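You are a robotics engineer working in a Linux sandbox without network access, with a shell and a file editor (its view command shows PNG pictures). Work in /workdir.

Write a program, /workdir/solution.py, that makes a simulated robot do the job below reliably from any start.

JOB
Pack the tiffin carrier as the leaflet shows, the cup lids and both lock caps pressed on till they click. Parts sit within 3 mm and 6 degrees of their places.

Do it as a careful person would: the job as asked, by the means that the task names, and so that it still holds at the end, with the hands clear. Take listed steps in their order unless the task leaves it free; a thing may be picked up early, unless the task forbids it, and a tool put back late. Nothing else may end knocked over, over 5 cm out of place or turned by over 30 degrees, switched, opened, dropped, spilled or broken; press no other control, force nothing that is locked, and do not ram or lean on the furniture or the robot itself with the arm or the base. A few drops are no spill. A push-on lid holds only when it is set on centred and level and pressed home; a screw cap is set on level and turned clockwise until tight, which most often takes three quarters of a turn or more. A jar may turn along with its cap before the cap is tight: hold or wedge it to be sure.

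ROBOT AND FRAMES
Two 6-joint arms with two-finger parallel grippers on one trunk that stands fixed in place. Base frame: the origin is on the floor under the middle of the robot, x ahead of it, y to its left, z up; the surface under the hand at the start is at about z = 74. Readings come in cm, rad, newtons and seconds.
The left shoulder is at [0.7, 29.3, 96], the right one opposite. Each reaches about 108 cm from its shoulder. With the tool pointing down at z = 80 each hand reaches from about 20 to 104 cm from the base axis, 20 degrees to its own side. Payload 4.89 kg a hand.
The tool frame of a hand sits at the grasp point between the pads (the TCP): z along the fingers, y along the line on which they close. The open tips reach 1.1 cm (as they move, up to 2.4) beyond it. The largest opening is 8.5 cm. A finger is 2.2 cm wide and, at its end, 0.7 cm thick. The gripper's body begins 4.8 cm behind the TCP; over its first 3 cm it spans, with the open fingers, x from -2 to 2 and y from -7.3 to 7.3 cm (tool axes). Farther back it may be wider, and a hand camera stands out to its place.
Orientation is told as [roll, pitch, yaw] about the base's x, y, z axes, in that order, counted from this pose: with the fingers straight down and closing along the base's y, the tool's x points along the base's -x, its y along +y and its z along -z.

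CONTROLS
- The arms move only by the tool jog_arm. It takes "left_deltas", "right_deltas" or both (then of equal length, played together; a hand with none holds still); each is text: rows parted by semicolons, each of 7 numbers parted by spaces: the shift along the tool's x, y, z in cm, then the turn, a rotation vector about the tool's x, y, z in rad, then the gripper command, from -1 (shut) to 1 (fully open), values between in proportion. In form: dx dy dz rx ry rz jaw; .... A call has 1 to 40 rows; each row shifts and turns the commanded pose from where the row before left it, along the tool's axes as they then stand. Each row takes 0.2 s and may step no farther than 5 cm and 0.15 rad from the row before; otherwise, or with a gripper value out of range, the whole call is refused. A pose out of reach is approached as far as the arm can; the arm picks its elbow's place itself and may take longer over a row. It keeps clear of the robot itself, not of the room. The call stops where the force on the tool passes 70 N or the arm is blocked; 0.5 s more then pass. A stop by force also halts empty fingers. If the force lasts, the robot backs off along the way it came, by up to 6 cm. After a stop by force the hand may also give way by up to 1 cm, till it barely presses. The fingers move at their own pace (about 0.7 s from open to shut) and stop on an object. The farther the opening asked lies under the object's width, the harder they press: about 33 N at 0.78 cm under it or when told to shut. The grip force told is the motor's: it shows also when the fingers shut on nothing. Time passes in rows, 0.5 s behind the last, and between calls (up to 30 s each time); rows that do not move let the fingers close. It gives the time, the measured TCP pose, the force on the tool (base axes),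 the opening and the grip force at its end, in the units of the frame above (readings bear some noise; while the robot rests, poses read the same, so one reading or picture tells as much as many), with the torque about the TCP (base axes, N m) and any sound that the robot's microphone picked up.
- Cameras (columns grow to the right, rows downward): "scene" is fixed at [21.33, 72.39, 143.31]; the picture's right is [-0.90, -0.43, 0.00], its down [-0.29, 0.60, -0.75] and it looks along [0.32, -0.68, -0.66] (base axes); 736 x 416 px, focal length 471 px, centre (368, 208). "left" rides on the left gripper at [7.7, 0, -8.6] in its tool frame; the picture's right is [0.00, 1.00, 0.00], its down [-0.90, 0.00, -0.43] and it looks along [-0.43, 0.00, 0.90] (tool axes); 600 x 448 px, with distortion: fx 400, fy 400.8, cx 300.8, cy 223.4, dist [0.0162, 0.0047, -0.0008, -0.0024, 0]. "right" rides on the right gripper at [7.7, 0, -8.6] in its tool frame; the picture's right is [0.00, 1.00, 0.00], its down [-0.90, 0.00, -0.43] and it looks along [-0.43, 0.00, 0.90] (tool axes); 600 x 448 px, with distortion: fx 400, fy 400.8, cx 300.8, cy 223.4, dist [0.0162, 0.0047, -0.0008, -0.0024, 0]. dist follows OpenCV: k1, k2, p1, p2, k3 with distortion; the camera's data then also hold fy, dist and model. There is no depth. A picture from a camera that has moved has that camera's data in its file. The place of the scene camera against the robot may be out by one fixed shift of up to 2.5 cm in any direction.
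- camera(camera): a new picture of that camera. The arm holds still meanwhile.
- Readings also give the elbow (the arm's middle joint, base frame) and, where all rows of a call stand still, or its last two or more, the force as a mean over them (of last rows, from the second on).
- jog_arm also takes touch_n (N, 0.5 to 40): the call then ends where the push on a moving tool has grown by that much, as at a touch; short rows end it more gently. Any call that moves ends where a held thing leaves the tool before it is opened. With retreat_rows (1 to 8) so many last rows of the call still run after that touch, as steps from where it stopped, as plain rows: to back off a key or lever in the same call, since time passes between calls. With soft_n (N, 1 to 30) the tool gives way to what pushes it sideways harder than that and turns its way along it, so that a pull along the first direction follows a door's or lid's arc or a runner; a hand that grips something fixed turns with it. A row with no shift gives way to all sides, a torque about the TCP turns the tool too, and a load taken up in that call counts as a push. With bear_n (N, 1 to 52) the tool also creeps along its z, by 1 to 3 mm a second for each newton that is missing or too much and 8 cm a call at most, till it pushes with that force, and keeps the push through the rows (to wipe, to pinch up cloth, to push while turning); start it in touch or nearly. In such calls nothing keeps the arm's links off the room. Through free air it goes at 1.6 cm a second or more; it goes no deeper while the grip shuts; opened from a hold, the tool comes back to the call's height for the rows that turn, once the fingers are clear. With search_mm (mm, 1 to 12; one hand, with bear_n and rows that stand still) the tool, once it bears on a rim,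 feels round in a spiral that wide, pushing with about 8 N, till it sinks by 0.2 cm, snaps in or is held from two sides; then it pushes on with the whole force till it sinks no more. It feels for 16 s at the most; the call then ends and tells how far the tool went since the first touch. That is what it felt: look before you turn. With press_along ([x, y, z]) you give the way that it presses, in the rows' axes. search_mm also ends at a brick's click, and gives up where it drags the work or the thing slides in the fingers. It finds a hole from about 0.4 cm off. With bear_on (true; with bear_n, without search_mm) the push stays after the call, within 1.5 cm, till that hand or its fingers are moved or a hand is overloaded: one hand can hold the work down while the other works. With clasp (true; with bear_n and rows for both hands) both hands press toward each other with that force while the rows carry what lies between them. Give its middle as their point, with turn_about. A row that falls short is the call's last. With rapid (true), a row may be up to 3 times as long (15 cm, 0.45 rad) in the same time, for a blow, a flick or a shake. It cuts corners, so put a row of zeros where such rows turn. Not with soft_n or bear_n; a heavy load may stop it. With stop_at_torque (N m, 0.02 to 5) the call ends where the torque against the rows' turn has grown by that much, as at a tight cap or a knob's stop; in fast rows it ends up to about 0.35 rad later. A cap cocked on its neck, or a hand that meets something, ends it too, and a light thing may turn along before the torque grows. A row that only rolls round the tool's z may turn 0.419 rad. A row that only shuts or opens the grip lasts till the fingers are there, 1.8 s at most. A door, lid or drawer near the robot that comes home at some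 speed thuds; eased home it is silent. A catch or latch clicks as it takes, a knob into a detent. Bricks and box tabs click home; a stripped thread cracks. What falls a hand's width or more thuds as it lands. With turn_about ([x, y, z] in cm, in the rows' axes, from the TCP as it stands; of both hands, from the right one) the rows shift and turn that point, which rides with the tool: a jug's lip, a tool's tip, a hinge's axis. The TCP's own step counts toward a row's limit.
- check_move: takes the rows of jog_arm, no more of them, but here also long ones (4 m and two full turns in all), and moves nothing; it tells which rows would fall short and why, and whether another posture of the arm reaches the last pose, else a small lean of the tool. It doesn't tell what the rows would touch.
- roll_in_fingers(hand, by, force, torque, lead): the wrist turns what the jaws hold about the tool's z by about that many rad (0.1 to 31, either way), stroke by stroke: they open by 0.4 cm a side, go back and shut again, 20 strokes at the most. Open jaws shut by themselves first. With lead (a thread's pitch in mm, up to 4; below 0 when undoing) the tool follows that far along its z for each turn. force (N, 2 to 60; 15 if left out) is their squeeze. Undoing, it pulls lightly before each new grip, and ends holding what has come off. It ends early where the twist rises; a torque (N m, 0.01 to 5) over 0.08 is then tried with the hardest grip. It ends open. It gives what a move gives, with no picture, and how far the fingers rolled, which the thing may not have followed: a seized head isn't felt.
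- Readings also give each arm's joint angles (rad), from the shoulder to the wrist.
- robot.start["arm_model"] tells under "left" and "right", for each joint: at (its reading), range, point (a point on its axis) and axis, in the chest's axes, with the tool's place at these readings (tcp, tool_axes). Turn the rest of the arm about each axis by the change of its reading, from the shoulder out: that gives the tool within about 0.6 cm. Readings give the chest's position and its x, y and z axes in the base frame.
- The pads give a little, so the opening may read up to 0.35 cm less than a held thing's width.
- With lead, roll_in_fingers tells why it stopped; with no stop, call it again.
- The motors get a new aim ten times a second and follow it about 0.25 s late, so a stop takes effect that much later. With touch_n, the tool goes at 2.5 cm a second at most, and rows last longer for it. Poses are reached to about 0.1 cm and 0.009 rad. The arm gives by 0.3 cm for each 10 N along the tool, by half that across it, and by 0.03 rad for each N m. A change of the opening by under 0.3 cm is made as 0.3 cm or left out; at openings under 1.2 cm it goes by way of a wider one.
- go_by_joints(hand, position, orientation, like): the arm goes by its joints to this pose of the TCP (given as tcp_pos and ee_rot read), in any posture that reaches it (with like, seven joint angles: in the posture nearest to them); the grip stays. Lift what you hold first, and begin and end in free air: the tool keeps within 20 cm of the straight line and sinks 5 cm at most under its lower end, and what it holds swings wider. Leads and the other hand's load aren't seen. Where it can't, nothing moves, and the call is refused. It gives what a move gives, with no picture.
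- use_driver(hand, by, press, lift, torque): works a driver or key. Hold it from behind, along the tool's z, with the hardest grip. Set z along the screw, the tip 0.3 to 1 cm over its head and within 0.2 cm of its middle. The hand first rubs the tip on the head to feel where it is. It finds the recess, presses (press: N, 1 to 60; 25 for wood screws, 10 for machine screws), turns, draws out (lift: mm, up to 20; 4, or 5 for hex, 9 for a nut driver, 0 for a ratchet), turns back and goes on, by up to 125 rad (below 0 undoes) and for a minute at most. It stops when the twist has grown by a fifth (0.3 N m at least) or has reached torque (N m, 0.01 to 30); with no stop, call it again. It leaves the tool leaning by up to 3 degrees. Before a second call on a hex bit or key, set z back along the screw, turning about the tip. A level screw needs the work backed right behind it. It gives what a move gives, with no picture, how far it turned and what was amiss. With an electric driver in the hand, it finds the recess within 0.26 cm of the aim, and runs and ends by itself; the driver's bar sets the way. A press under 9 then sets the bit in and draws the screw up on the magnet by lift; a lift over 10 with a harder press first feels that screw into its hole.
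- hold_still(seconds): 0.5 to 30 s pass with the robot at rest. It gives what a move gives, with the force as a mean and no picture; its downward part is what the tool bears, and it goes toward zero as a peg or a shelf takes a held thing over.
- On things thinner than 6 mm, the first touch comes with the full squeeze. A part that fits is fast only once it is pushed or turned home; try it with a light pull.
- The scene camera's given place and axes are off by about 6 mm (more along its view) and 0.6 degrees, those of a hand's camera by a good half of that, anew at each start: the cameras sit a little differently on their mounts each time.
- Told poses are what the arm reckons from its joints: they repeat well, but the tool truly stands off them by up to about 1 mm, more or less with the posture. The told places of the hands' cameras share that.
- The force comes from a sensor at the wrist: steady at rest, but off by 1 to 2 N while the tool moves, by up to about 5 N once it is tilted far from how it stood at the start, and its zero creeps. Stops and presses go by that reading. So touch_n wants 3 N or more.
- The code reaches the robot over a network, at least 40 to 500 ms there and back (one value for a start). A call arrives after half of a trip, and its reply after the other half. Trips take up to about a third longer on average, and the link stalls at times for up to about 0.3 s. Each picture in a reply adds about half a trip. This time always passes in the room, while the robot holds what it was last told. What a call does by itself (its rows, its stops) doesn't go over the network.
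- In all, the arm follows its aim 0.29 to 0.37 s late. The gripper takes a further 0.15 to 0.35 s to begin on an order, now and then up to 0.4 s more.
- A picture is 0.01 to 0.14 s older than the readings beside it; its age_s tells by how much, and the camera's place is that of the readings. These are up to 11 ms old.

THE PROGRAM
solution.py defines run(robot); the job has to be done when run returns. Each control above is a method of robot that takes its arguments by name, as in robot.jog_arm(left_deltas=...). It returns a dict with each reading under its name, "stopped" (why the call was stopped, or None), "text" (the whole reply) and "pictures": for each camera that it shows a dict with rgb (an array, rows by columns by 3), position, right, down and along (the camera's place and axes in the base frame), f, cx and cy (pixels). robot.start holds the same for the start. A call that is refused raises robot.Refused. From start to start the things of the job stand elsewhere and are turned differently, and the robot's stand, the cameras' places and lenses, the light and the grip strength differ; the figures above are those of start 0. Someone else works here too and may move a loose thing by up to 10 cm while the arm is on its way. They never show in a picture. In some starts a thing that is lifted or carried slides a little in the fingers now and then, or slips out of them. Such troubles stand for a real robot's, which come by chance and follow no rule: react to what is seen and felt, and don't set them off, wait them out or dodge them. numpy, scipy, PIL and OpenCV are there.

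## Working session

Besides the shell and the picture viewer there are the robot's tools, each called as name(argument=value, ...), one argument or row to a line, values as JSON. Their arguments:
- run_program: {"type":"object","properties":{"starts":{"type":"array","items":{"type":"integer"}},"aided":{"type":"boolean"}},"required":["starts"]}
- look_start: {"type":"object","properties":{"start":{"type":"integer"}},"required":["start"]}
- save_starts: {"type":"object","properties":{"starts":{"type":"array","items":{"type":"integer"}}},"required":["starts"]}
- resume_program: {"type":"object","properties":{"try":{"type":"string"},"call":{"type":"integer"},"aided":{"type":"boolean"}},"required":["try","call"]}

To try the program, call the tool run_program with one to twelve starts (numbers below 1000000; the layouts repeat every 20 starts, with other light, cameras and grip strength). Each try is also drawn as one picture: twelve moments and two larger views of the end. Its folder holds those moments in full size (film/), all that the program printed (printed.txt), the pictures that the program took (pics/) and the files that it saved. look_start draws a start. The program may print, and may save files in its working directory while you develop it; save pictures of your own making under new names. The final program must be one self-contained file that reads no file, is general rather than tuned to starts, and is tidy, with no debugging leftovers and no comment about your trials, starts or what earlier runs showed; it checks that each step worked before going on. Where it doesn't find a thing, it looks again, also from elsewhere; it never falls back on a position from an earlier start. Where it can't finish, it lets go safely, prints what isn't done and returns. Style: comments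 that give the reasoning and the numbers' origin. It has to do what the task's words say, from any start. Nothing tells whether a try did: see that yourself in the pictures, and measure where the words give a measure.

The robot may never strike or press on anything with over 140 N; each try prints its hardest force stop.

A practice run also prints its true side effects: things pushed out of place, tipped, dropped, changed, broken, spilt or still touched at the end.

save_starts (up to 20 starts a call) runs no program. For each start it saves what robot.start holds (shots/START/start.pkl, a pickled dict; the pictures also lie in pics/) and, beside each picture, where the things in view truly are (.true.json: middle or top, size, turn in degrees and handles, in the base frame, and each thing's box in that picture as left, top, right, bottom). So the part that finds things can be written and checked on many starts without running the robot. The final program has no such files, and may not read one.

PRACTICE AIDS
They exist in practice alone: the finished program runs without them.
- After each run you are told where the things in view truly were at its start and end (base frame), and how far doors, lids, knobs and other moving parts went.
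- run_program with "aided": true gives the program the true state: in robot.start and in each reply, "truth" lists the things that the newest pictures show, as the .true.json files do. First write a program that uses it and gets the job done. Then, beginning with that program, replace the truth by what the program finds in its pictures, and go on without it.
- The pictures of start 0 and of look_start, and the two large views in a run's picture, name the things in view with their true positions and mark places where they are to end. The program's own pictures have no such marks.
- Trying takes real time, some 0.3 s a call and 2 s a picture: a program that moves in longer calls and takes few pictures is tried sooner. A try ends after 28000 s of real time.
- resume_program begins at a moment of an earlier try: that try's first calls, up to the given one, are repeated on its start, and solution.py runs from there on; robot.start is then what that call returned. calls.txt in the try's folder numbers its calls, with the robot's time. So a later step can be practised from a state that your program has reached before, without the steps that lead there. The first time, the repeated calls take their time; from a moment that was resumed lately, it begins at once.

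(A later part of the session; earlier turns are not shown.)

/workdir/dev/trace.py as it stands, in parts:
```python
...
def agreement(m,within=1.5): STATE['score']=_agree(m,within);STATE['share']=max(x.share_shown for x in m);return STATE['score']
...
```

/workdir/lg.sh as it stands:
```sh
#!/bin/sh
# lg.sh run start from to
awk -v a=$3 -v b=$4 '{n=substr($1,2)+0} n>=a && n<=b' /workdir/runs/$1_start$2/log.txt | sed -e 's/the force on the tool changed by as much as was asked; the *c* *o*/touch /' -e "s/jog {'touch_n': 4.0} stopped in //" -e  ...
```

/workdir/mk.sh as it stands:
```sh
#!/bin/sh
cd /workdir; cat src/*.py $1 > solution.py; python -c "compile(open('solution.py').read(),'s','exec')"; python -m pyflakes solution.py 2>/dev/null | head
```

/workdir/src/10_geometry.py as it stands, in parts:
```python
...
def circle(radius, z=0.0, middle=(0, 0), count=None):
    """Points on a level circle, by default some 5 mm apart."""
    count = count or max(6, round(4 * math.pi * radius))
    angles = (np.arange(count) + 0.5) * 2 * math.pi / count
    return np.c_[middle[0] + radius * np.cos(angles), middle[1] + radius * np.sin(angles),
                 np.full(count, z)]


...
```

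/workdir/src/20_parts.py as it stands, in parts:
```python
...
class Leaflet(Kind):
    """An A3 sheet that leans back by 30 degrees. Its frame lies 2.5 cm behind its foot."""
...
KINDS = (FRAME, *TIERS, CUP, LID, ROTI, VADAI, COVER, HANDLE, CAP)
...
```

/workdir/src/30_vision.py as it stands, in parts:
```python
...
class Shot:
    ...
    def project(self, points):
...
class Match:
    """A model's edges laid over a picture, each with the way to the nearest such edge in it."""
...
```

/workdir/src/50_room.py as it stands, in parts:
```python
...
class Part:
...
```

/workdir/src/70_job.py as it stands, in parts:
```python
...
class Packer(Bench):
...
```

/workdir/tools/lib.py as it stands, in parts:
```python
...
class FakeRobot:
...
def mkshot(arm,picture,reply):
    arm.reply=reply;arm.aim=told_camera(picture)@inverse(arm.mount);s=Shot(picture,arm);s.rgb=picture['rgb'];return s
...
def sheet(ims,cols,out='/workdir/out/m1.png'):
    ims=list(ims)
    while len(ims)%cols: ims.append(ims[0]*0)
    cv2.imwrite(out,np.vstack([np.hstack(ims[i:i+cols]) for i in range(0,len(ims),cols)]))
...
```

```bash
cd /workdir; echo == 8; ./lg.sh 013 8 328 447 150 | grep -v "carrier True"; echo == 13;  ./lg.sh 013 13 340 390 150| grep -v "carrier True"
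```

```text
== 8
[332 792s] measure vadai [82.09 -11.82 87.32] sc 0.83 tilt 0 err[0.09 0.08 0.02] tilt 0/0
[332 792s] sits True [0.14 0.14 -0.06]
[332 792s] ATTEMPT vadai [-2.61 2.61 11.2]
[336 801s] measure vadai [70.33 -32.85 76.19] sc 0.95 tilt 0 err[0.13 0.15 0.09] tilt 0/0
[336 801s] carry right cost 3.8 g1.0 pick 0.0/5.55 put 2.7/5.55 lean 12,12 to [77.02 -12.05 86.62]
[343 817s] picked w 3.85 gf 1.9
[344 823s] jog {} stopped in row 30 (right: the held thing left the tool; the commanded pose is now th tcp [77.25, -11.86, 96.35] F [-0.6, -1.2, -0.2]
[347 828s] ! carry the vadai slipped out of the fingers
[347 828s] ! attempt the vadai slipped out of the fingers
[347 828s] ATTEMPT vadai [-2.61 2.61 11.2]
[351 836s] measure vadai [76.99 -12.1 87.4] sc 0.83 tilt 0 err[0.09 0.1 0.1] tilt 0/0
[351 836s] sits True [-0.03 0.04 0.01]
[351 836s] ATTEMPT vadai [2.61 -2.61 11.2]
[355 846s] measure vadai [70.03 -40.27 76.19] sc 0.94 tilt 0 err[0.13 0.13 0.09] tilt 0/0
[355 846s] carry right cost 3.8 g1.0 pick 0.0/5.55 put 2.8/5.55 lean 12,12 to [82.16 -6.76 86.68]
[362 863s] picked w 3.8 gf 1.9
[364 870s] hold [-0.77 -0.03 1.06][0.2 -18.7 0.1] sc 0.88 was err[0.08 0.15 0.13] tilt 0/0 now err[0.79 0.83 -0.75] tilt 19/0
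[366 873s] hold [-0. 0. 0.02][-0. 0.1 -0.] sc 0.96 was err[0.55 0.52 -1.01] tilt 0/19 now err[0.55 0.52 -1.03] tilt 0/19
[368 875s] hold [-0.01 0. 0.01][0. 0. 0.] sc 0.96 was err[0.51 0.52 -1.] tilt 0/19 now err[0.52 0.53 -1.02] tilt 0/19
[377 893s] measure vadai [81.58 -7.21 87.68] sc 0.87 tilt 20 err[0.08 0.09 -0.02] tilt 20/15
[377 893s] sits False [-0.43 0.58 0.25]
[377 893s] ! attempt the vadai does not sit right
[377 893s] ATTEMPT vadai [2.61 -2.61 11.2]
[381 900s] measure vadai [81.6 -7.23 87.64] sc 0.89 tilt 20 err[0.1 0.07 -0.06] tilt 20/15
[381 900s] sits False [-0.43 0.57 0.23]
[381 900s] plan_relay
[381 900s] carry right cost 7.3 g2.0 pick 3.9/5.55 put 1.4/5.55 lean 5,24 to [68.27 9.07 75.]
[388 937s] jog {} stopped in row 1 (right: the held thing left the tool; the commanded pose is now the tcp [81.32, -7.59, 89.36] F [-0.6, -1.1, 0.9] w
[390 941s] picked w 3.85 gf 1.3
[390 941s] put_down
[392 948s] hold [-0.58 -0.02 0.61][-0. -16.3 0.1] sc 0.83 was err[0.09 0.1 -0.05] tilt 0/5 now err[0.78 0.47 -0.37] tilt 16/5
[397 961s] ATTEMPT vadai [2.61 -2.61 11.2]
[401 970s] measure vadai [67.5 8.61 76.19] sc 0.95 tilt 0 err[0.1 0.11 0.09] tilt 0/0
[401 970s] carry right cost 3.8 g1.0 pick 0.0/5.55 put 2.7/5.55 lean 12,12 to [82.17 -6.79 86.66]
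[408 985s] picked w 3.8 gf 2.6
[410 991s] hold [-0.61 -0.02 0.86][0.2 -14.1 0.] sc 0.90 was err[0.08 0.11 0.09] tilt 0/0 now err[0.65 0.65 -0.62] tilt 14/0
[411 993s] jog {} stopped in row 4 (right: the held thing left the tool; the commanded pose is now the tcp [81.68, -7.3, 96.64] F [-0.7, -0.9, -0.4] w
[414 997s] ! carry the vadai slipped out of the fingers
[414 997s] ! attempt the vadai slipped out of the fingers
[414 997s] ATTEMPT vadai [2.61 -2.61 11.2]
[418 1005s] measure vadai [81.95 -6.81 87.38] sc 0.84 tilt 0 err[0.15 0.19 0.08] tilt 0/0
[418 1005s] sits True [-0.04 0.21 -0.04]
[418 1005s] ATTEMPT vadai [2.61 2.61 11.2]
[422 1014s] measure vadai [58.24 -45.88 75.62] sc 0.94 tilt 24 err[0.14 0.12 0.02] tilt 24/24
[422 1014s] carry right cost 4.4 g1.0 pick 0.4/5.55 put 2.9/5.55 lean 12,12 to [76.94 -6.83 86.65]
[429 1029s] picked w 3.8 gf 1.9
[431 1035s] hold [-0.33 0. 0.55][-0. -16.7 -0.] sc 0.69 was err[0.11 0.05 0.03] tilt 0/2 now err[0.27 -0.09 -0.58] tilt 17/2
[433 1039s] hold [0.01 -0. -0.03][0. -0. 0.] sc 0.74 was err[0.12 0.1 -0.6] tilt 0/18 now err[0.13 0.09 -0.56] tilt 0/18
[435 1040s] hold [0.01 0. -0.03][-0. 0. -0.] sc 0.70 was err[0.16 0.1 -0.62] tilt 1/17 now err[0.16 0.1 -0.59] tilt 1/17
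[444 1059s] measure vadai [76.69 -6.71 87.33] sc 0.85 tilt 0 err[0.09 0.09 0.03] tilt 0/0
[444 1059s] sits False [0.15 0.24 -0.07]
[444 1059s] ! attempt the vadai does not sit right
[444 1059s] ATTEMPT vadai [2.61 2.61 11.2]
== 13
[343 821s] measure vadai [62. -24.12 76.08] sc 0.92 tilt 0 err[0. -0.02 -0.02] tilt 0/0
[343 821s] carry right cost 4.6 g1.0 pick 0.3/5.55 put 3.2/5.55 lean 12,12 to [71.07 2.82 86.55]
[352 840s] ! pick the fingers did not get hold of the vadai
[352 840s] ! carry the fingers did not get hold of the vadai
[352 840s] ! attempt the fingers did not get hold of the vadai
[352 840s] ATTEMPT vadai [-2.61 2.61 11.2]
[356 848s] measure vadai [61.98 -24.09 76.02] sc 0.79 tilt 32 err[-0.02 -0.09 -0.08] tilt 32/0
[356 848s] carry right cost 6.8 g1.0 pick 2.6/5.55 put 3.2/5.55 lean 20,12 to [71.07 2.82 86.55]
[359 854s] ! pick the vadai is no longer under the hand
[359 854s] ! carry the vadai is no longer under the hand
[359 854s] ! attempt the vadai is no longer under the hand
[359 854s] ATTEMPT vadai [-2.61 2.61 11.2]
[363 868s] measure vadai [69.98 -8.13 76.07] sc 0.92 tilt 0 err[-0.02 -0.03 -0.03] tilt 0/0
[363 868s] carry right cost 5.1 g1.0 pick 0.8/5.55 put 3.2/5.55 lean 12,12 to [71.07 2.82 86.55]
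[370 887s] picked w 3.81 gf 2.1
[372 896s] hold [-0.47 -0.02 0.65][0. -9.9 0.] sc 0.70 was err[-0.07 -0.06 -0.03] tilt 1/1 now err[0.18 0.16 -0.76] tilt 11/1
[374 899s] hold [0.05 -0. 0.01][0. 0. 0.] sc 0.62 was err[0.12 0.08 -0.82] tilt 2/8 now err[0.09 0.04 -0.82] tilt 2/8
[376 900s] hold [0.01 -0. -0.][0. -0.1 0.] sc 0.63 was err[0.1 0.03 -0.86] tilt 1/9 now err[0.09 0.02 -0.86] tilt 2/9
[378 902s] hold [0. -0. -0.01][0. -0.1 0.] sc 0.60 was err[0.12 0.02 -0.78] tilt 1/9 now err[0.12 0.02 -0.77] tilt 1/9
[387 920s] measure vadai [70.84 2.61 87.26] sc 0.87 tilt 0 err[-0.06 -0.09 -0.04] tilt 0/0
[387 920s] sits False [-0.14 0.23 0.01]
[387 920s] ! attempt the vadai does not sit right
[387 920s] ATTEMPT vadai [-2.61 2.61 11.2]
```

```bash
cd /workdir; cat >> tools/lib.py <<'EOF'
import json
from PIL import Image
KN={k.name:k for k in KINDS}
def recs(run,n):
    d=pickle.load(open(f'/workdir/runs/{run}_start{n}/rec.pkl','rb'))
    for r in d['rec']: r.update(dir=f'/workdir/runs/{run}_start{n}',start=n,board=d['board'],leaflet=d['leaflet'])
    return d['rec']
def load(r):
    f=f"{r['dir']}/pics/{r['n']:03d}_{r['side']}";p=json.load(open(f+'.json'));p['rgb']=np.array(Image.open(f+'.png').convert('RGB'))
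    T=r['told'];p.update(position=T[:3,3],right=T[:3,0],down=T[:3,1],along=T[:3,2])
    b=Packer(FakeRobot(r['start']));a=b.arms[r['side']=='right'];a.mount,a.correction=r['mount'],r['correction'];b.board.pose=r['board'];b.leaflet=[Part(Leaflet(),l) for l in r['leaflet']]
    for k,P,seat in r['parts']: q=Part(KN[k],P);q.seat=seat;b.parts.append(q)
    b.packed=[b.parts[i] for i in r['packed']]
    s=mkshot(a,p,{r['side']+'_gripper_width':r['width']});s.bench=b;return s
def overlay(shot,items,reach=3,text=''):
    im=shot.rgb[:,:,::-1].copy();t=text
    for kind,place in items:
        m=Match(shot,kind,place,reach);t+=f' {agreement([m]):.2f}'
        if len(m.points):
            for p,f,o in zip(shot.project(m.points),m.found,m.offset): cv2.circle(im,tuple(np.round(p*16).astype(int)),24,(255,255,0) if f and abs(o)<1.5 else (0,0,255),-1,cv2.LINE_AA,4)
    cv2.putText(im,t,(3,18),0,.6,(0,255,255),2);return im
EOF
cat > tools/t7.py <<'EOF'
exec(open('/workdir/tools/lib.py').read())
ims=[]
for n,cs in ((8,(364,392,431)),(13,(372,343,356))):
    for r in recs('013',n):
        if r['n'] in cs:
            s=load(r);ims.append(overlay(s,[(KN[r['load']],s.tool@r['hold'])] if r['load'] else [],text=f"{n} {r['n']}"))
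sheet(ims,3)
EOF
ls runs/013_start8/pics | wc -l; python tools/t7.py
```

```text
302Traceback (most recent call last):
  File "/workdir/tools/t7.py", line 6, in <module>
    s=load(r);ims.append(overlay(s,[(KN[r['load']],s.tool@r['hold'])] if r['load'] else [],text=f"{n} {r['n']}"))
  File "<string>", line 45, in load
FileNotFoundError: [Errno 2] No such file or directory: '/workdir/runs/013_start8/pics/392_right.json'
```

View /workdir/out/m1.png

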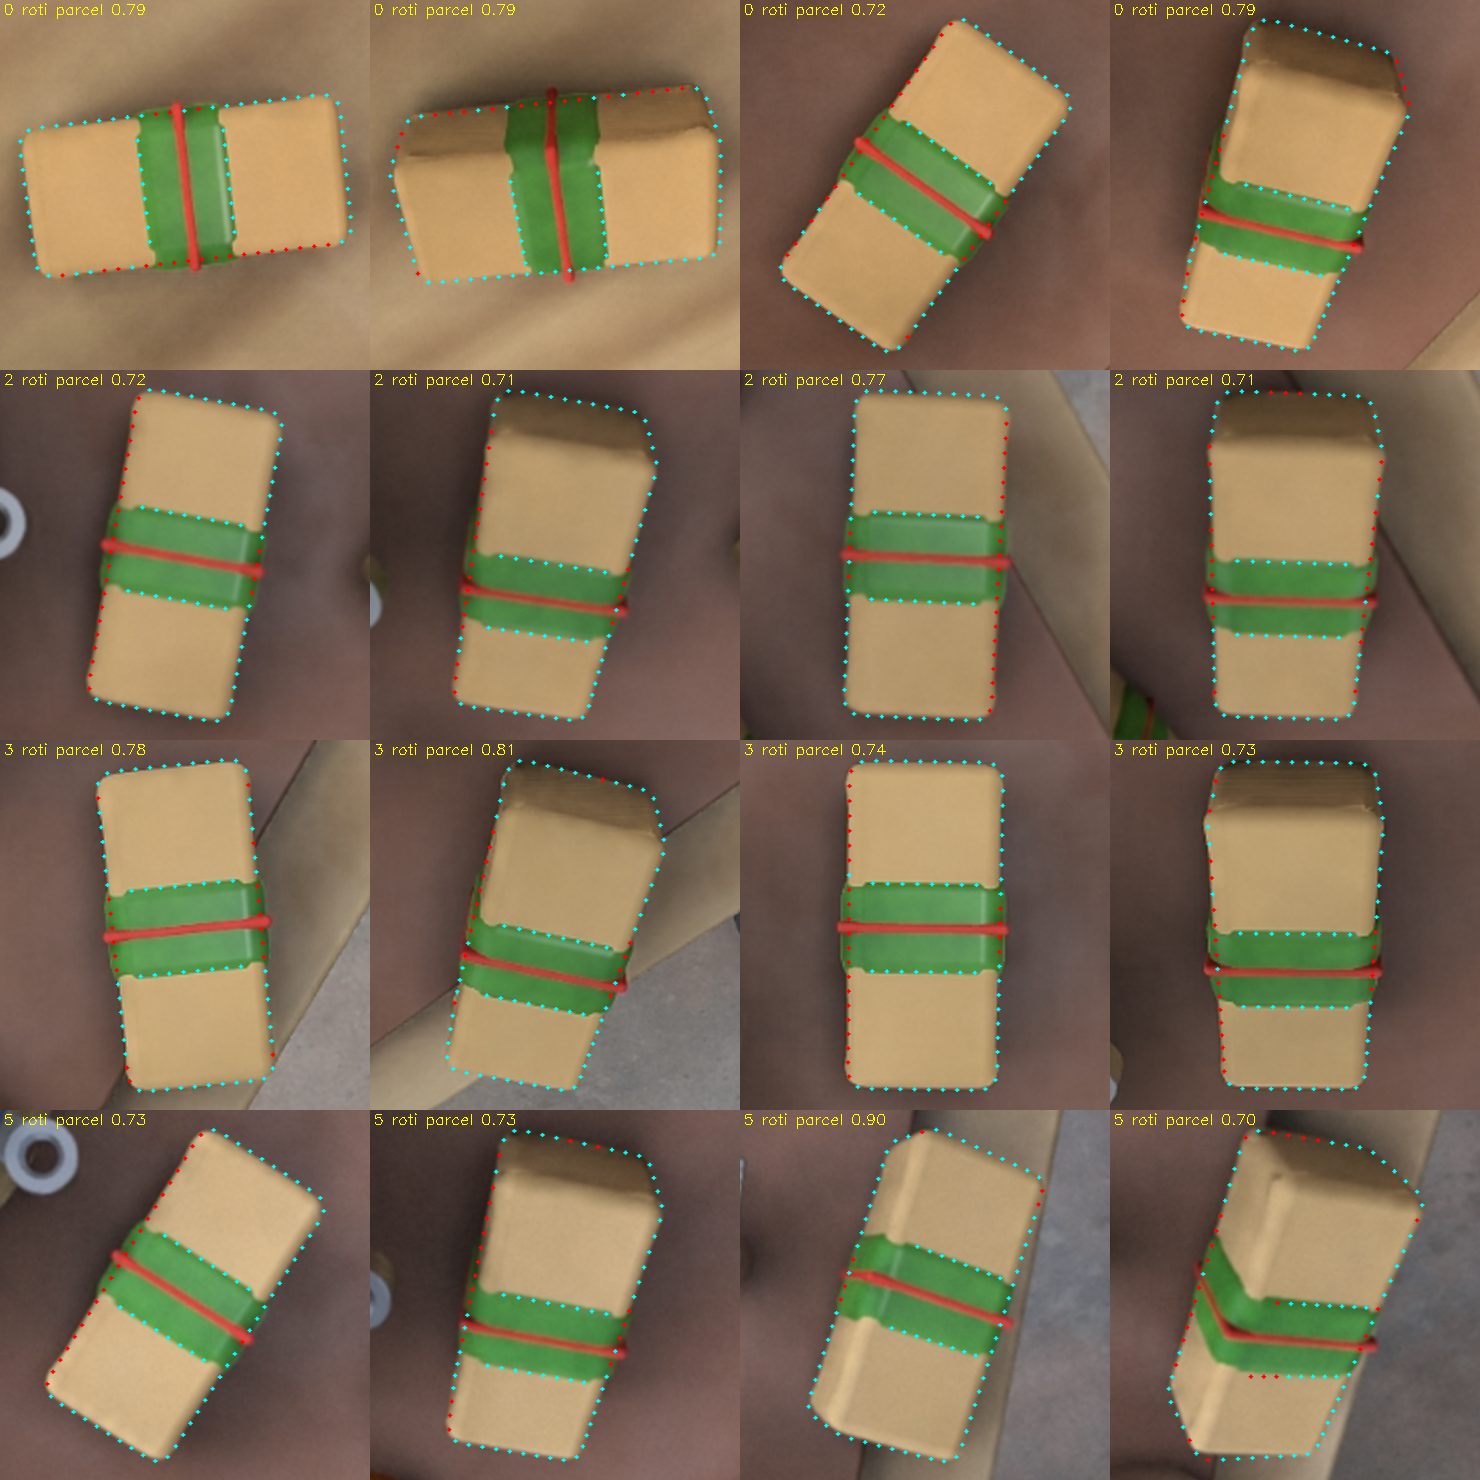

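```bash
cd /workdir; ls runs/013_start8/pics | grep png | sed 's/_.*//' | tr '\n' ' '; du -sh runs; df -h /workdir | tail -1
cat > tools/t7.py <<'EOF'
exec(open('/workdir/tools/lib.py').read())
ims=[]
for n in (8,13,5,2):
    for r in recs('013',n):
        if r['load']=='vadai' and os.path.exists(f"{r['dir']}/pics/{r['n']:03d}_{r['side']}.png") and len(ims)<6 and 'hover' in r['where']:
            s=load(r);ims.append(overlay(s,[(KN[r['load']],s.tool@r['hold'])] if r['load'] else [],text=f"{n} {r['n']}"))
print(len(ims));sheet(ims,3)
EOF
python tools/t7.py
```

```text
000 000 000 003 006 009 011 014 016 020 023 025 028 030 033 036 038 041 043 046 048 053 055 058 060 063 065 068 070 073 075 079 086 096 098 101 103 106 114 116 124 126 129 131 134 141 144 149 157 159 163 165 167 170 173 180 182 189 192 200 206 208 211 213 216 223 225 232 235 244 249 251 254 261 268 270 274 276 278 280 283 290 292 299 301 304 306 309 315 317 325 327 329 331 334 341 348 350 352 354 357 364 366 368 375 377 380 382 385 395 397 400 402 405 411 413 415 423 425 427 429 433 441 448 450 453 460 466 468 470 472 475 481 483 485 493 495 497 500 503 505 507 509 512 514 516 518 520 523 525 527 1.2G	runs
/dev/vda        252G  2.6G   79G   4% /
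6
```

View /workdir/out/m1.png

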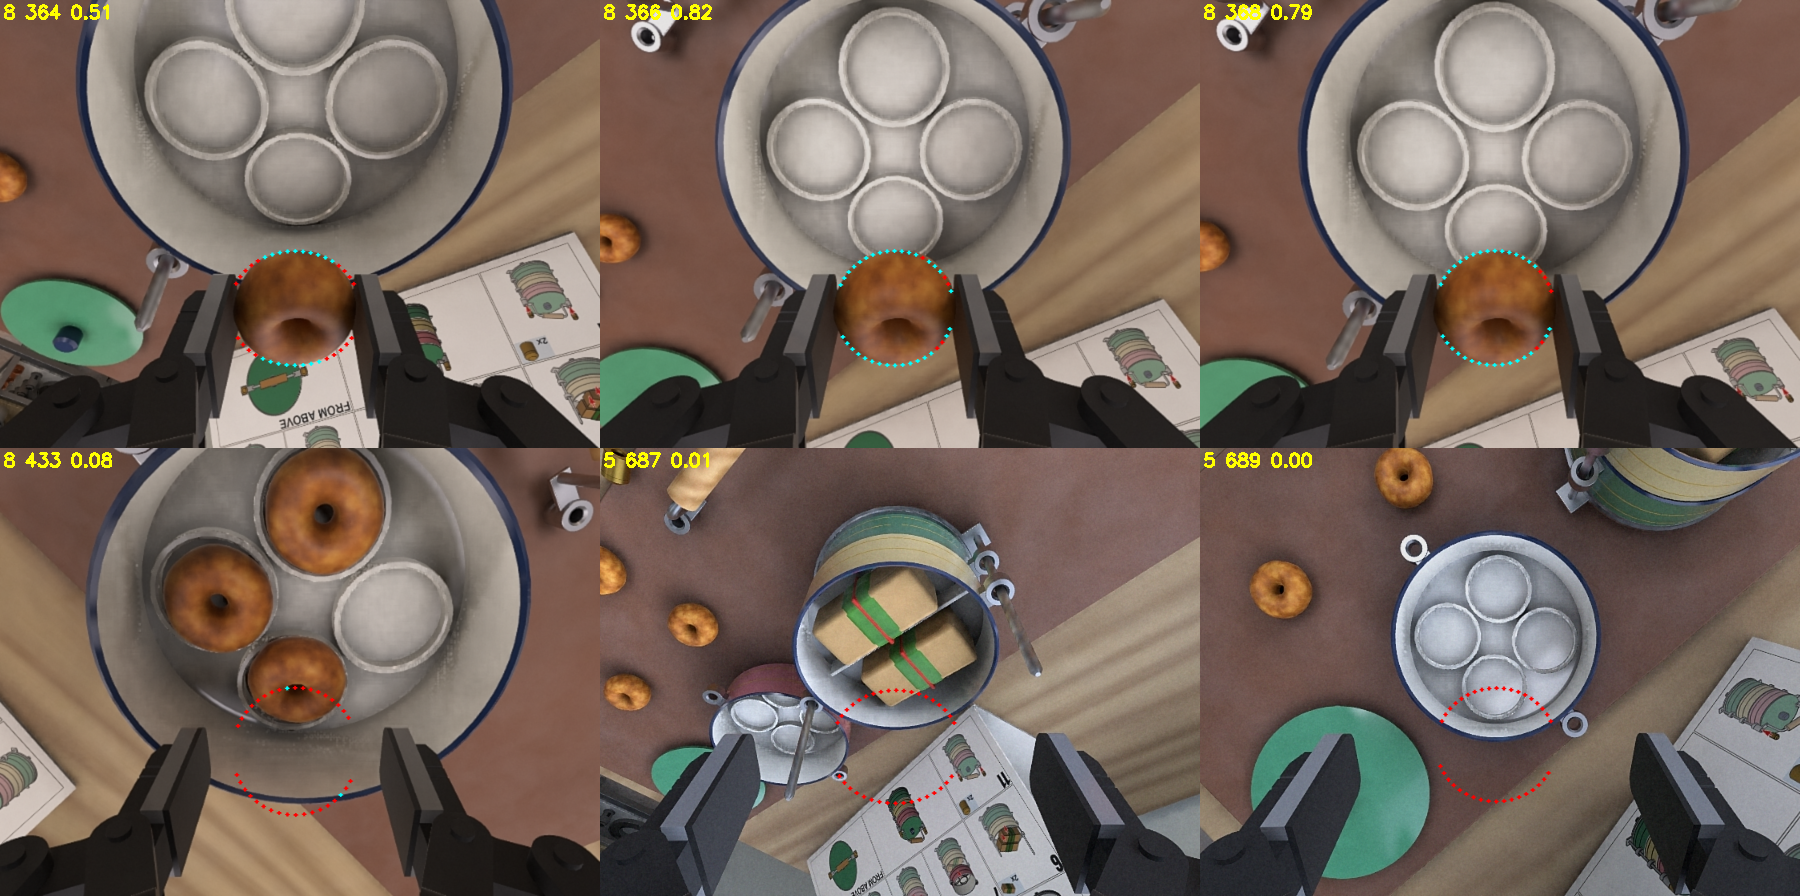

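```bash
cd /workdir && wc -l src/* dev/* mk.sh lg.sh tools/lib.py && cat src/10_geometry.py src/20_parts.py
```

```text
   89 src/10_geometry.py
  331 src/20_parts.py
  258 src/30_vision.py
  157 src/40_arm.py
  117 src/50_room.py
  284 src/60_bench.py
  336 src/70_job.py
   30 dev/looks.py
   20 dev/survey.py
   63 dev/trace.py
    2 mk.sh
    3 lg.sh
   57 tools/lib.py
 1747 total
import collections
import functools
import itertools
import math

import cv2
import numpy as np
from scipy.spatial.transform import Rotation

inverse = np.linalg.inv
length = np.linalg.norm


class Setback(Exception):
    """A step did not work. It may be tried again after a new look."""


class Slipped(Setback):
    """The part is no longer in the fingers."""


# ---------------------------------------------------------------------------- geometry

def pose(rotation=np.eye(3), position=(0, 0, 0)):
    result = np.eye(4)
    result[:3, :3], result[:3, 3] = rotation, position
    return result


def shift(x=0.0, y=0.0, z=0.0):
    return pose(position=(x, y, z))


def turn(axis, degrees):
    return twist(np.r_[0, 0, 0, math.radians(degrees) * np.eye(3)["xyz".index(axis)]])


def twist(step):
    """The pose for a shift (first three numbers) and a rotation vector (last three, rad)."""
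    return pose(cv2.Rodrigues(np.array(step[3:6], float))[0], step[:3])


def untwist(frame):
    return np.r_[frame[:3, 3], Rotation.from_matrix(frame[:3, :3]).as_rotvec()]


def moved(frame, points):
    return np.asarray(points, float) @ frame[:3, :3].T + frame[:3, 3]


def unit(vectors):
    return vectors / np.maximum(length(vectors, axis=-1, keepdims=True), 1e-9)


def angle_between(a, b):
    return math.degrees(math.atan2(length(np.cross(a, b)), np.dot(a, b)))


def tilt_of(frame):
    return angle_between(frame[:3, 2], (0, 0, 1))


def yaw_of(frame):
    return math.degrees(math.atan2(frame[1, 0], frame[0, 0]))


def upright(position, yaw=0.0):
    return shift(*position) @ turn("z", yaw)


def gap_between(a, b):
    """How far two poses lie apart, seen from above."""
    return length(a[:2, 3] - b[:2, 3])


def circle(radius, z=0.0, middle=(0, 0), count=None):
    """Points on a level circle, by default some 5 mm apart."""
    count = count or max(6, round(4 * math.pi * radius))
    angles = (np.arange(count) + 0.5) * 2 * math.pi / count
    return np.c_[middle[0] + radius * np.cos(angles), middle[1] + radius * np.sin(angles),
                 np.full(count, z)]


def box_corners(box):
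    """The corners of a box that is given as (x0, x1, y0, y1, z0, z1)."""
    return np.array(list(itertools.product(box[0:2], box[2:4], box[4:6])), float)


DOWN = turn("y", 180)  # the tool with its fingers down, closing along the base's y

# ---------------------------------------------------------------------------- the parts
# Sizes are measured from close pictures of the parts. A part's frame stands at its foot as it
# rests on the board, with x along its eyes, sleeves or length.

TABLE, BOARD = 74.0, 75.0
ROD_X, ROD_TOP = 8.0, 18.9
LIGHT, WARM, YELLOW, GREEN, RED = range(5)  # the channels of a Shot


def edge(points, channel):
    """Samples of an edge. Seen from the camera, the channel is higher to the left of their order."""
    return np.c_[points, unit(np.gradient(points, axis=0)), np.full(len(points), channel)]


def straight(start, end, count=None):
    count = count or 2 + round(2 * length(np.subtract(end, start)))
    return np.linspace(start, end, count)


def lathe(profile, middle=(0, 0), count=None):
    """Points on a turned shape that is given as (radius, z) pairs."""
    return np.vstack([circle(radius, z, middle, count) for radius, z in profile])


def wall(radius, top, middle=(0, 0)):
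    return lathe([(radius, z) for z in np.arange(top, 0, -0.8)], middle)


def outline(body, eye, channel, count=48):
    """The edge that a convex body shows to an eye."""
    rays = body - eye
    along = unit(rays.mean(0))
    right = unit(np.cross(along, np.eye(3)[np.argmin(abs(along))]))
    flat = np.c_[rays @ right, rays @ np.cross(right, along)] / (rays @ along)[:, None]
    hull = cv2.convexHull(flat.astype(np.float32), returnPoints=False).ravel()
    hull = np.r_[hull, hull[0]]
    run = np.r_[0, np.cumsum(length(np.diff(flat[hull], axis=0), axis=1))]
    steps = (np.arange(count) + 0.5) * run[-1] / count
    return edge(np.stack([np.interp(steps, run, body[hull, axis]) for axis in range(3)], 1), channel)


def tip_reach(opening):
    """How far the fingertips lie beyond the TCP: 2.4 when shut, less as their 5.7 cm links swing out."""
    return 2.4 - 5.7 + math.sqrt(5.7 ** 2 - max(opening / 2 - 0.6, 0) ** 2)


def pinch(point, opening, lean=0.0):
    """The tool pose with the middle of the fingertips at a point, leaning about the closing line."""
    return shift(*point) @ turn("y", lean) @ DOWN @ shift(z=-tip_reach(opening))


Grasp = collections.namedtuple("Grasp", "cost tool width")  # the tool's pose is in the part's frame


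class Kind:
    """What the program knows about one sort of part."""

    name = None
    count = 1           # how many there are
    colour = None       # limits of log(red / green) and log(green / blue) of a telling patch
    patch = None        # that patch's area and height
    height = None
    body = None         # points that span its outline
    shell = None        # points that a hand has to keep clear of
    spin = 15           # it looks and fits the same after a turn by so many degrees
    distance = 19       # from where a close look is taken
    width = None        # between the pads
    squeeze = 0.0       # the opening asked to hold it; 0 is the full force
    play = 0.7          # room for each finger on the way down to it
    drop = 0.0          # it is let go this far over its place; with 0 it is set down by touch
    leans = (0, 12, -12, 24, -24)
    threaded = False    # it goes over or between the rods
    slack = (1, 0.1, 1, 1, 15, 1.5)  # how it can shift and turn in the tool's axes between the flat pads

    @property
    def middle(self):
        return np.array([0, 0, self.height / 2])

    @property
    def radius(self):
        return length(self.shell[:, :2], axis=1).max()

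    def edges(self, eye):
        return outline(self.body, eye, WARM)

    def spins(self):
        return [turn("z", angle) for angle in range(0, 360, self.spin)]

    def levelled(self, place):
        """The nearest pose in which the part rests flat."""
        return upright(moved(place, self.middle) - self.middle, yaw_of(place))

    def grasp(self, lean):
        raise NotImplementedError

    def grasps(self):
        """The ways to hold it. An upright tool is the plainest; a lean gains reach or room."""
        return [Grasp(abs(lean) / 12, self.grasp(lean), self.width) for lean in self.leans]


class Frame(Kind):
    name = "frame"
    colour, patch = (-0.15, 0.1, -0.22, 0.09), (163, 1.3)
    height, spin, distance = 1.4, 180, 32
    body = lathe([(7.2, 0.5), (7.2, 1.4)])
    shell = np.vstack([lathe([(r, 1.4) for r in (2, 4, 6, 7.2)])]
                      + [lathe([(0.3, z) for z in np.arange(ROD_TOP, 0, -0.8)], (x, 0), 4) for x in (-ROD_X, ROD_X)])

    def edges(self, eye):
        rim = circle(7.2, 1.4, count=64)
        found = [edge(rim, LIGHT)[abs(rim[:, 1]) > 1.2]]
        for sign in (-1, 1):  # the lugs that carry the rods
            corners = sign * np.array([[7.4, -1, 0], [8.75, -1, 0], [8.75, 1, 0], [7.4, 1, 0]]) + (0, 0, 1.26)
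            found += [edge(straight(a, b, 7)[1:-1], LIGHT) for a, b in zip(corners, corners[1:])]
        return np.vstack(found)


def ring_ends(z):
    """The free outer edges of the two steel rings that go over the rods."""
    rings = np.vstack([edge(circle(0.88, z, (x, 0), 24), LIGHT) for x in (-ROD_X, ROD_X)])
    return rings[abs(rings[:, 0]) > 7.6]


class Tier(Kind):
    """White inside with a navy rim. It is pinched by its wall, as it is too wide for the jaws."""

    colour, patch = (-0.15, 0.12, -0.2, 0.12), (139, 5.1)
    height, spin, distance = 5.2, 180, 29
    width, play, threaded = 0.44, 1.1, True
    slack = (1, 0.15, 1, 3, 15, 8)
    body = lathe([(6.3, 0), (6.9, 1.5), (6.9, 5.2)])
    rim = edge(circle(6.663, 5.1, count=72), LIGHT)
    eyes = ring_ends(4.62)
    shell = np.vstack([wall(6.9, 5.2), circle(6.66, 5.2), eyes[:, :3], lathe([(1, 0.5), (3, 0.5), (5, 0.5)])])

    def __init__(self, name, paint, fittings):
        self.name = name
        self.paint = paint  # the outer wall's log(red / green) and log(green / blue)
        self.fittings = np.vstack(fittings)
        self.shell = np.vstack([self.shell, self.fittings[:, :3]])

    def edges(self, eye):
        inner = self.fittings[:, :3]  # these show only through the mouth
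        at_rim = inner + (eye - inner) * ((5.2 - inner[:, 2]) / (eye[2] - inner[:, 2]))[:, None]
        return np.vstack([self.rim, self.eyes, self.fittings[length(at_rim[:, :2], axis=1) < 6.4]])

    def grasps(self):
        # Square to the eyes, the hand keeps farthest from the rods. The tips go 2.7 cm down the wall.
        return [Grasp(abs(swing) / 20 + abs(lean) / 12, turn("z", swing) @ shift(y=6.78) @ turn("z", flip)
                      @ pinch((0, 0, 2.5), self.width, lean), self.width)
                for swing in (0, 15, -15, 30, -30, 45, -45) for flip in (0, 180) for lean in self.leans]


def ring_seats(middles, outer, inner):
    return [edge(circle(radius, 1.2, middle, 24)[::way], LIGHT)
            for middle in middles for radius, way in ((outer, 1), (inner, -1))]


class Cup(Kind):
    name, count = "dhal cup", 2
    colour, patch = (0.05, 0.37, 0.5, 2.5), (17, 2.8)
    height, width, squeeze = 3.0, 5.0, 4.6
    body = lathe([(2.25, 0), (2.53, 3.0)])
    shell = np.vstack([wall(2.5, 3.0), circle(1.2, 3.0)])

    def edges(self, eye):
        # The wall mirrors what is around it, so only the rim tells.
        return np.vstack([edge(circle(2.35, 3.0, count=48), WARM), edge(circle(2.53, 3.0, count=24), LIGHT)])

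    def grasp(self, lean):
        return pinch((0, 0, 1.5), self.width, lean)


class Lid(Kind):
    name, count = "cup lid", 2
    colour, patch = (0.22, 0.75, 0.45, 2.0), (29, 1.1)
    height, width, squeeze = 1.6, 5.8, 5.3
    body = lathe([(2.92, 0.15), (2.92, 1.47), (2.7, 1.66)], count=72)
    shell = np.vstack([wall(2.9, 1.6), lathe([(0.6, 1.6), (1.8, 1.6)])])

    def grasp(self, lean):
        return pinch((0, 0, 0.35 + 0.8 * abs(math.sin(math.radians(lean)))), self.width, lean)


def rounded_box(half, radius):
    ball = unit(np.array(list(itertools.product((0, 0.5, 1), repeat=3))[1:])) * radius
    signs = np.array(list(itertools.product((-1, 1), repeat=3)))
    return (signs[:, None] * (np.subtract(half, radius) + ball)).reshape(-1, 3) + (0, 0, half[2])


class Roti(Kind):
    name, count = "roti parcel", 2
    colour, patch = (-1.0, -0.15, 0.33, 2.0), (9, 3.0)  # the leaf band
    height, spin, distance = 3.2, 180, 22
    width, squeeze = 3.95, 3.6
    # The gap between the two parcels takes only the thin end of a finger, hence the shallow
    # grip and the release just above the floor.
    drop = 0.35
    body = rounded_box((4.22, 2.04, 1.68), 0.6)
    shell = np.vstack([straight((-4.0, y, z), (4.0, y, z)) for y, z in
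                       ((-2, 1), (-2, 2), (-1.9, 3), (-1, 3.2), (0, 3.2), (1, 3.2), (1.9, 3), (2, 2), (2, 1))])
    band = np.vstack([edge(straight((1.1 * s, -1.3 * s, 3.2), (1.1 * s, 1.3 * s, 3.2), 8), GREEN) for s in (-1, 1)])

    def edges(self, eye):
        return np.vstack([outline(self.body, eye, YELLOW, 64), self.band])

    def grasps(self):
        return [Grasp(abs(lean) / 12 + abs(x), pinch((x, 0, 2.25), self.width, lean), self.width)
                for x in (0, 2, -2) for lean in self.leans]


class Vadai(Kind):
    name, count = "vadai", 4
    colour, patch = (0.3, 0.8, 0.36, 1.6), (14, 1.1)
    height, distance = 2.2, 17
    width, squeeze = 4.15, 3.75  # this squeezes with 2 to 3 N, well under the 7 N that dent it
    drop = 0.35                  # keeps the fingers off the seat's ring and the load off the vadai
    body = lathe([(1.15 + 0.93 * math.cos(a), 1.15 + 1.1 * math.sin(a)) for a in np.linspace(-1.5, 1.5, 15)], count=40)
    shell = lathe([(2.1, 1.1), (1.8, 1.9), (1.1, 2.2)])

    def grasp(self, lean):
        return pinch((0, 0, 0.65), self.width, lean)


class Cover(Kind):
    name = "cover"
    colour, patch = (-1.0, -0.13, -0.05, 0.45), (145, 0.9)
    height, distance, width = 3.3, 29, 2.39
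    play, threaded = 1.1, True
    body = lathe([(6.94, 0.7), (6.94, 1.0)], count=72)
    shell = np.vstack([lathe([(r, 0.95) for r in (2.5, 4, 5.5, 6.9)]), wall(1.2, 3.3)])

    def edges(self, eye):
        return outline(self.body, eye, GREEN, 72)

    def grasp(self, lean):
        return pinch((0, 0, 1.4 + 0.8 * abs(math.sin(math.radians(lean)))), self.width, lean)


class Handle(Kind):
    name = "handle"
    colour, patch = (0.1, 0.45, 0.25, 0.65), (13, 6.8)  # the wooden bar
    height, spin, distance, width = 7.7, 180, 27, 1.77
    play, threaded = 1.1, True
    slack = (1, 0.1, 1, 10, 15, 1.5)  # the round bar can also roll
    sleeves = ring_ends(2.2)
    bar = moved(shift(z=6.83) @ turn("y", 90), lathe([(0.88, -3.6), (0.88, 3.6)], count=32))
    body = np.vstack([bar] + [wall(0.88, 2.2, (x, 0)) for x in (-ROD_X, ROD_X)])
    shell = np.vstack([body[len(bar):]] + [straight((-3.6, y, z), (3.6, y, z)) for y, z in
                                           ((-0.88, 6.83), (0, 7.7), (0.88, 6.83))]
                      + [straight((s * 5.8, y, 2.2), (s * 5.8, y, 6.3)) for s in (-1, 1) for y in (-0.3, 0.3)]
                      + [straight((-5.3, 0, 7.1), (5.3, 0, 7.1))])

    def edges(self, eye):
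        return np.vstack([outline(self.bar, eye, YELLOW, 40), self.sleeves])

    def grasps(self):
        # The frame may stand so near that the hand has to roll round the bar, away from a rod.
        return [Grasp(abs(lean) / 12 + abs(roll) / 12 + abs(x), shift(x, 0, 6.83) @ turn("x", roll)
                      @ pinch((0, 0, 0), self.width, lean) @ shift(z=1.3), self.width)
                for x in (0, 2, -2) for roll in (0, 15, -15, 30, -30) for lean in self.leans]


class Cap(Kind):
    """It rests on its side, with the bore at -x and the closed, coned end at +x."""

    name, count = "lock cap", 2
    colour, patch = (-0.05, 0.5, 0.42, 3.0), (3.6, 0.85)
    height, distance, width = 1.7, 15, 1.69
    play, threaded = 0.9, True
    drop = 0.4  # well on the rod by then, it slides the rest, and the fingers keep off the handle
    lying = shift(x=-1.05, z=0.85) @ turn("y", 90)  # from its own axes: z from the bore to the top
    body = moved(lying, lathe([(0.825, 0), (0.825, 1.77), (0.45, 2.08)], count=32))
    shell = moved(lying, lathe([(0.85, 0), (0.85, 0.9), (0.85, 1.75), (0.48, 2.1)]))

    def edges(self, eye):
        return outline(self.body, eye, WARM, 40)

    def spins(self):
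        return [self.lying @ spin @ inverse(self.lying) for spin in super().spins()]

    def levelled(self, place):
        if place[2, 0] < 0.7:
            return super().levelled(place)
        return shift(*moved(place, self.middle)) @ turn("y", -90) @ shift(*-self.middle)  # standing up

    def grasps(self):
        # Leaning 45 degrees toward the closed end, the tool leans as much the other way once the
        # cap stands upright. The upright grasps, by its sides or its ends, serve to move it first.
        ways = [(lean, yaw, self.width) for lean in (45, 33, 57, 22, 0) for yaw in (0, 180)]
        return [Grasp(abs(lean - 45) / 12, shift(z=0.85) @ turn("y", lean) @ turn("z", yaw) @ DOWN
                      @ shift(z=0.3 - tip_reach(width)), width) for lean, yaw, width in ways + [(0, 90, 2.1), (0, 270, 2.1)]]


class Board(Kind):
    name, size = "board", (34, 88)
    colour, height = (0.18, 0.42, -0.02, 0.19), 1.0
    body = box_corners((-17, 17, -44, 44, 0, 1))
    shell = np.vstack([straight(a, b) for a, b in zip(body[[1, 3, 7, 5]], body[[3, 7, 5, 1]])])

    def edges(self, eye):
        return outline(self.body, eye, RED, 120)


class Leaflet(Kind):
    """An A3 sheet that leans back by 30 degrees. Its frame lies 2.5 cm behind its foot."""

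    name, size = "leaflet", (5, 42)
    colour = (-0.12, 0.08, -0.12, 0.1)
    shell = np.vstack([straight((s / 2 - 3, -22, s * 0.87), (s / 2 - 3, 22, s * 0.87), 23) for s in range(1, 33, 2)])


CUP_SEATS = [(0, -3.29), (0, 3.29)]
VADAI_SEATS = list(itertools.product((-2.61, 2.61), repeat=2))
GREEN_TIER = Tier("green tier", (-0.17, 0.31), ring_seats(CUP_SEATS, 2.666, 2.36))
CREAM_TIER = Tier("cream tier", (0.16, 0.33),
                  [edge(straight((5.5 * s, 0.135 * s, 2.2), (-5.5 * s, 0.135 * s, 2.2)), LIGHT) for s in (-1, 1)])
PINK_TIER = Tier("pink tier", (0.45, 0.0), ring_seats(VADAI_SEATS, 2.51, 2.215))
TIERS = (GREEN_TIER, CREAM_TIER, PINK_TIER)
FRAME, CUP, LID, ROTI, VADAI = Frame(), Cup(), Lid(), Roti(), Vadai()
COVER, HANDLE, CAP = Cover(), Handle(), Cap()
KINDS = (FRAME, *TIERS, CUP, LID, ROTI, VADAI, COVER, HANDLE, CAP)


def finger_boxes(opening):
    """The finger on the +y side, from its tip to its linkage, as boxes in the tool frame."""
    inner, tip = opening / 2, tip_reach(opening)
    return np.array([(-half, half, inner, inner + thick, tip - far, tip - near) for half, thick, near, far in
                     ((1.1, 0.65, 0, 0.65), (1.1, 1.3, 0.65, 3.9), (0.8, 1.8, 2.6, 3.4), (0.8, 2.3, 3.4, 4.2),
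                      (0.8, 3.2, 4.2, 5.6), (1.95, 1.3, 3.9, 7.0), (1.0, 4.3, 5.6, 7.5))])
```

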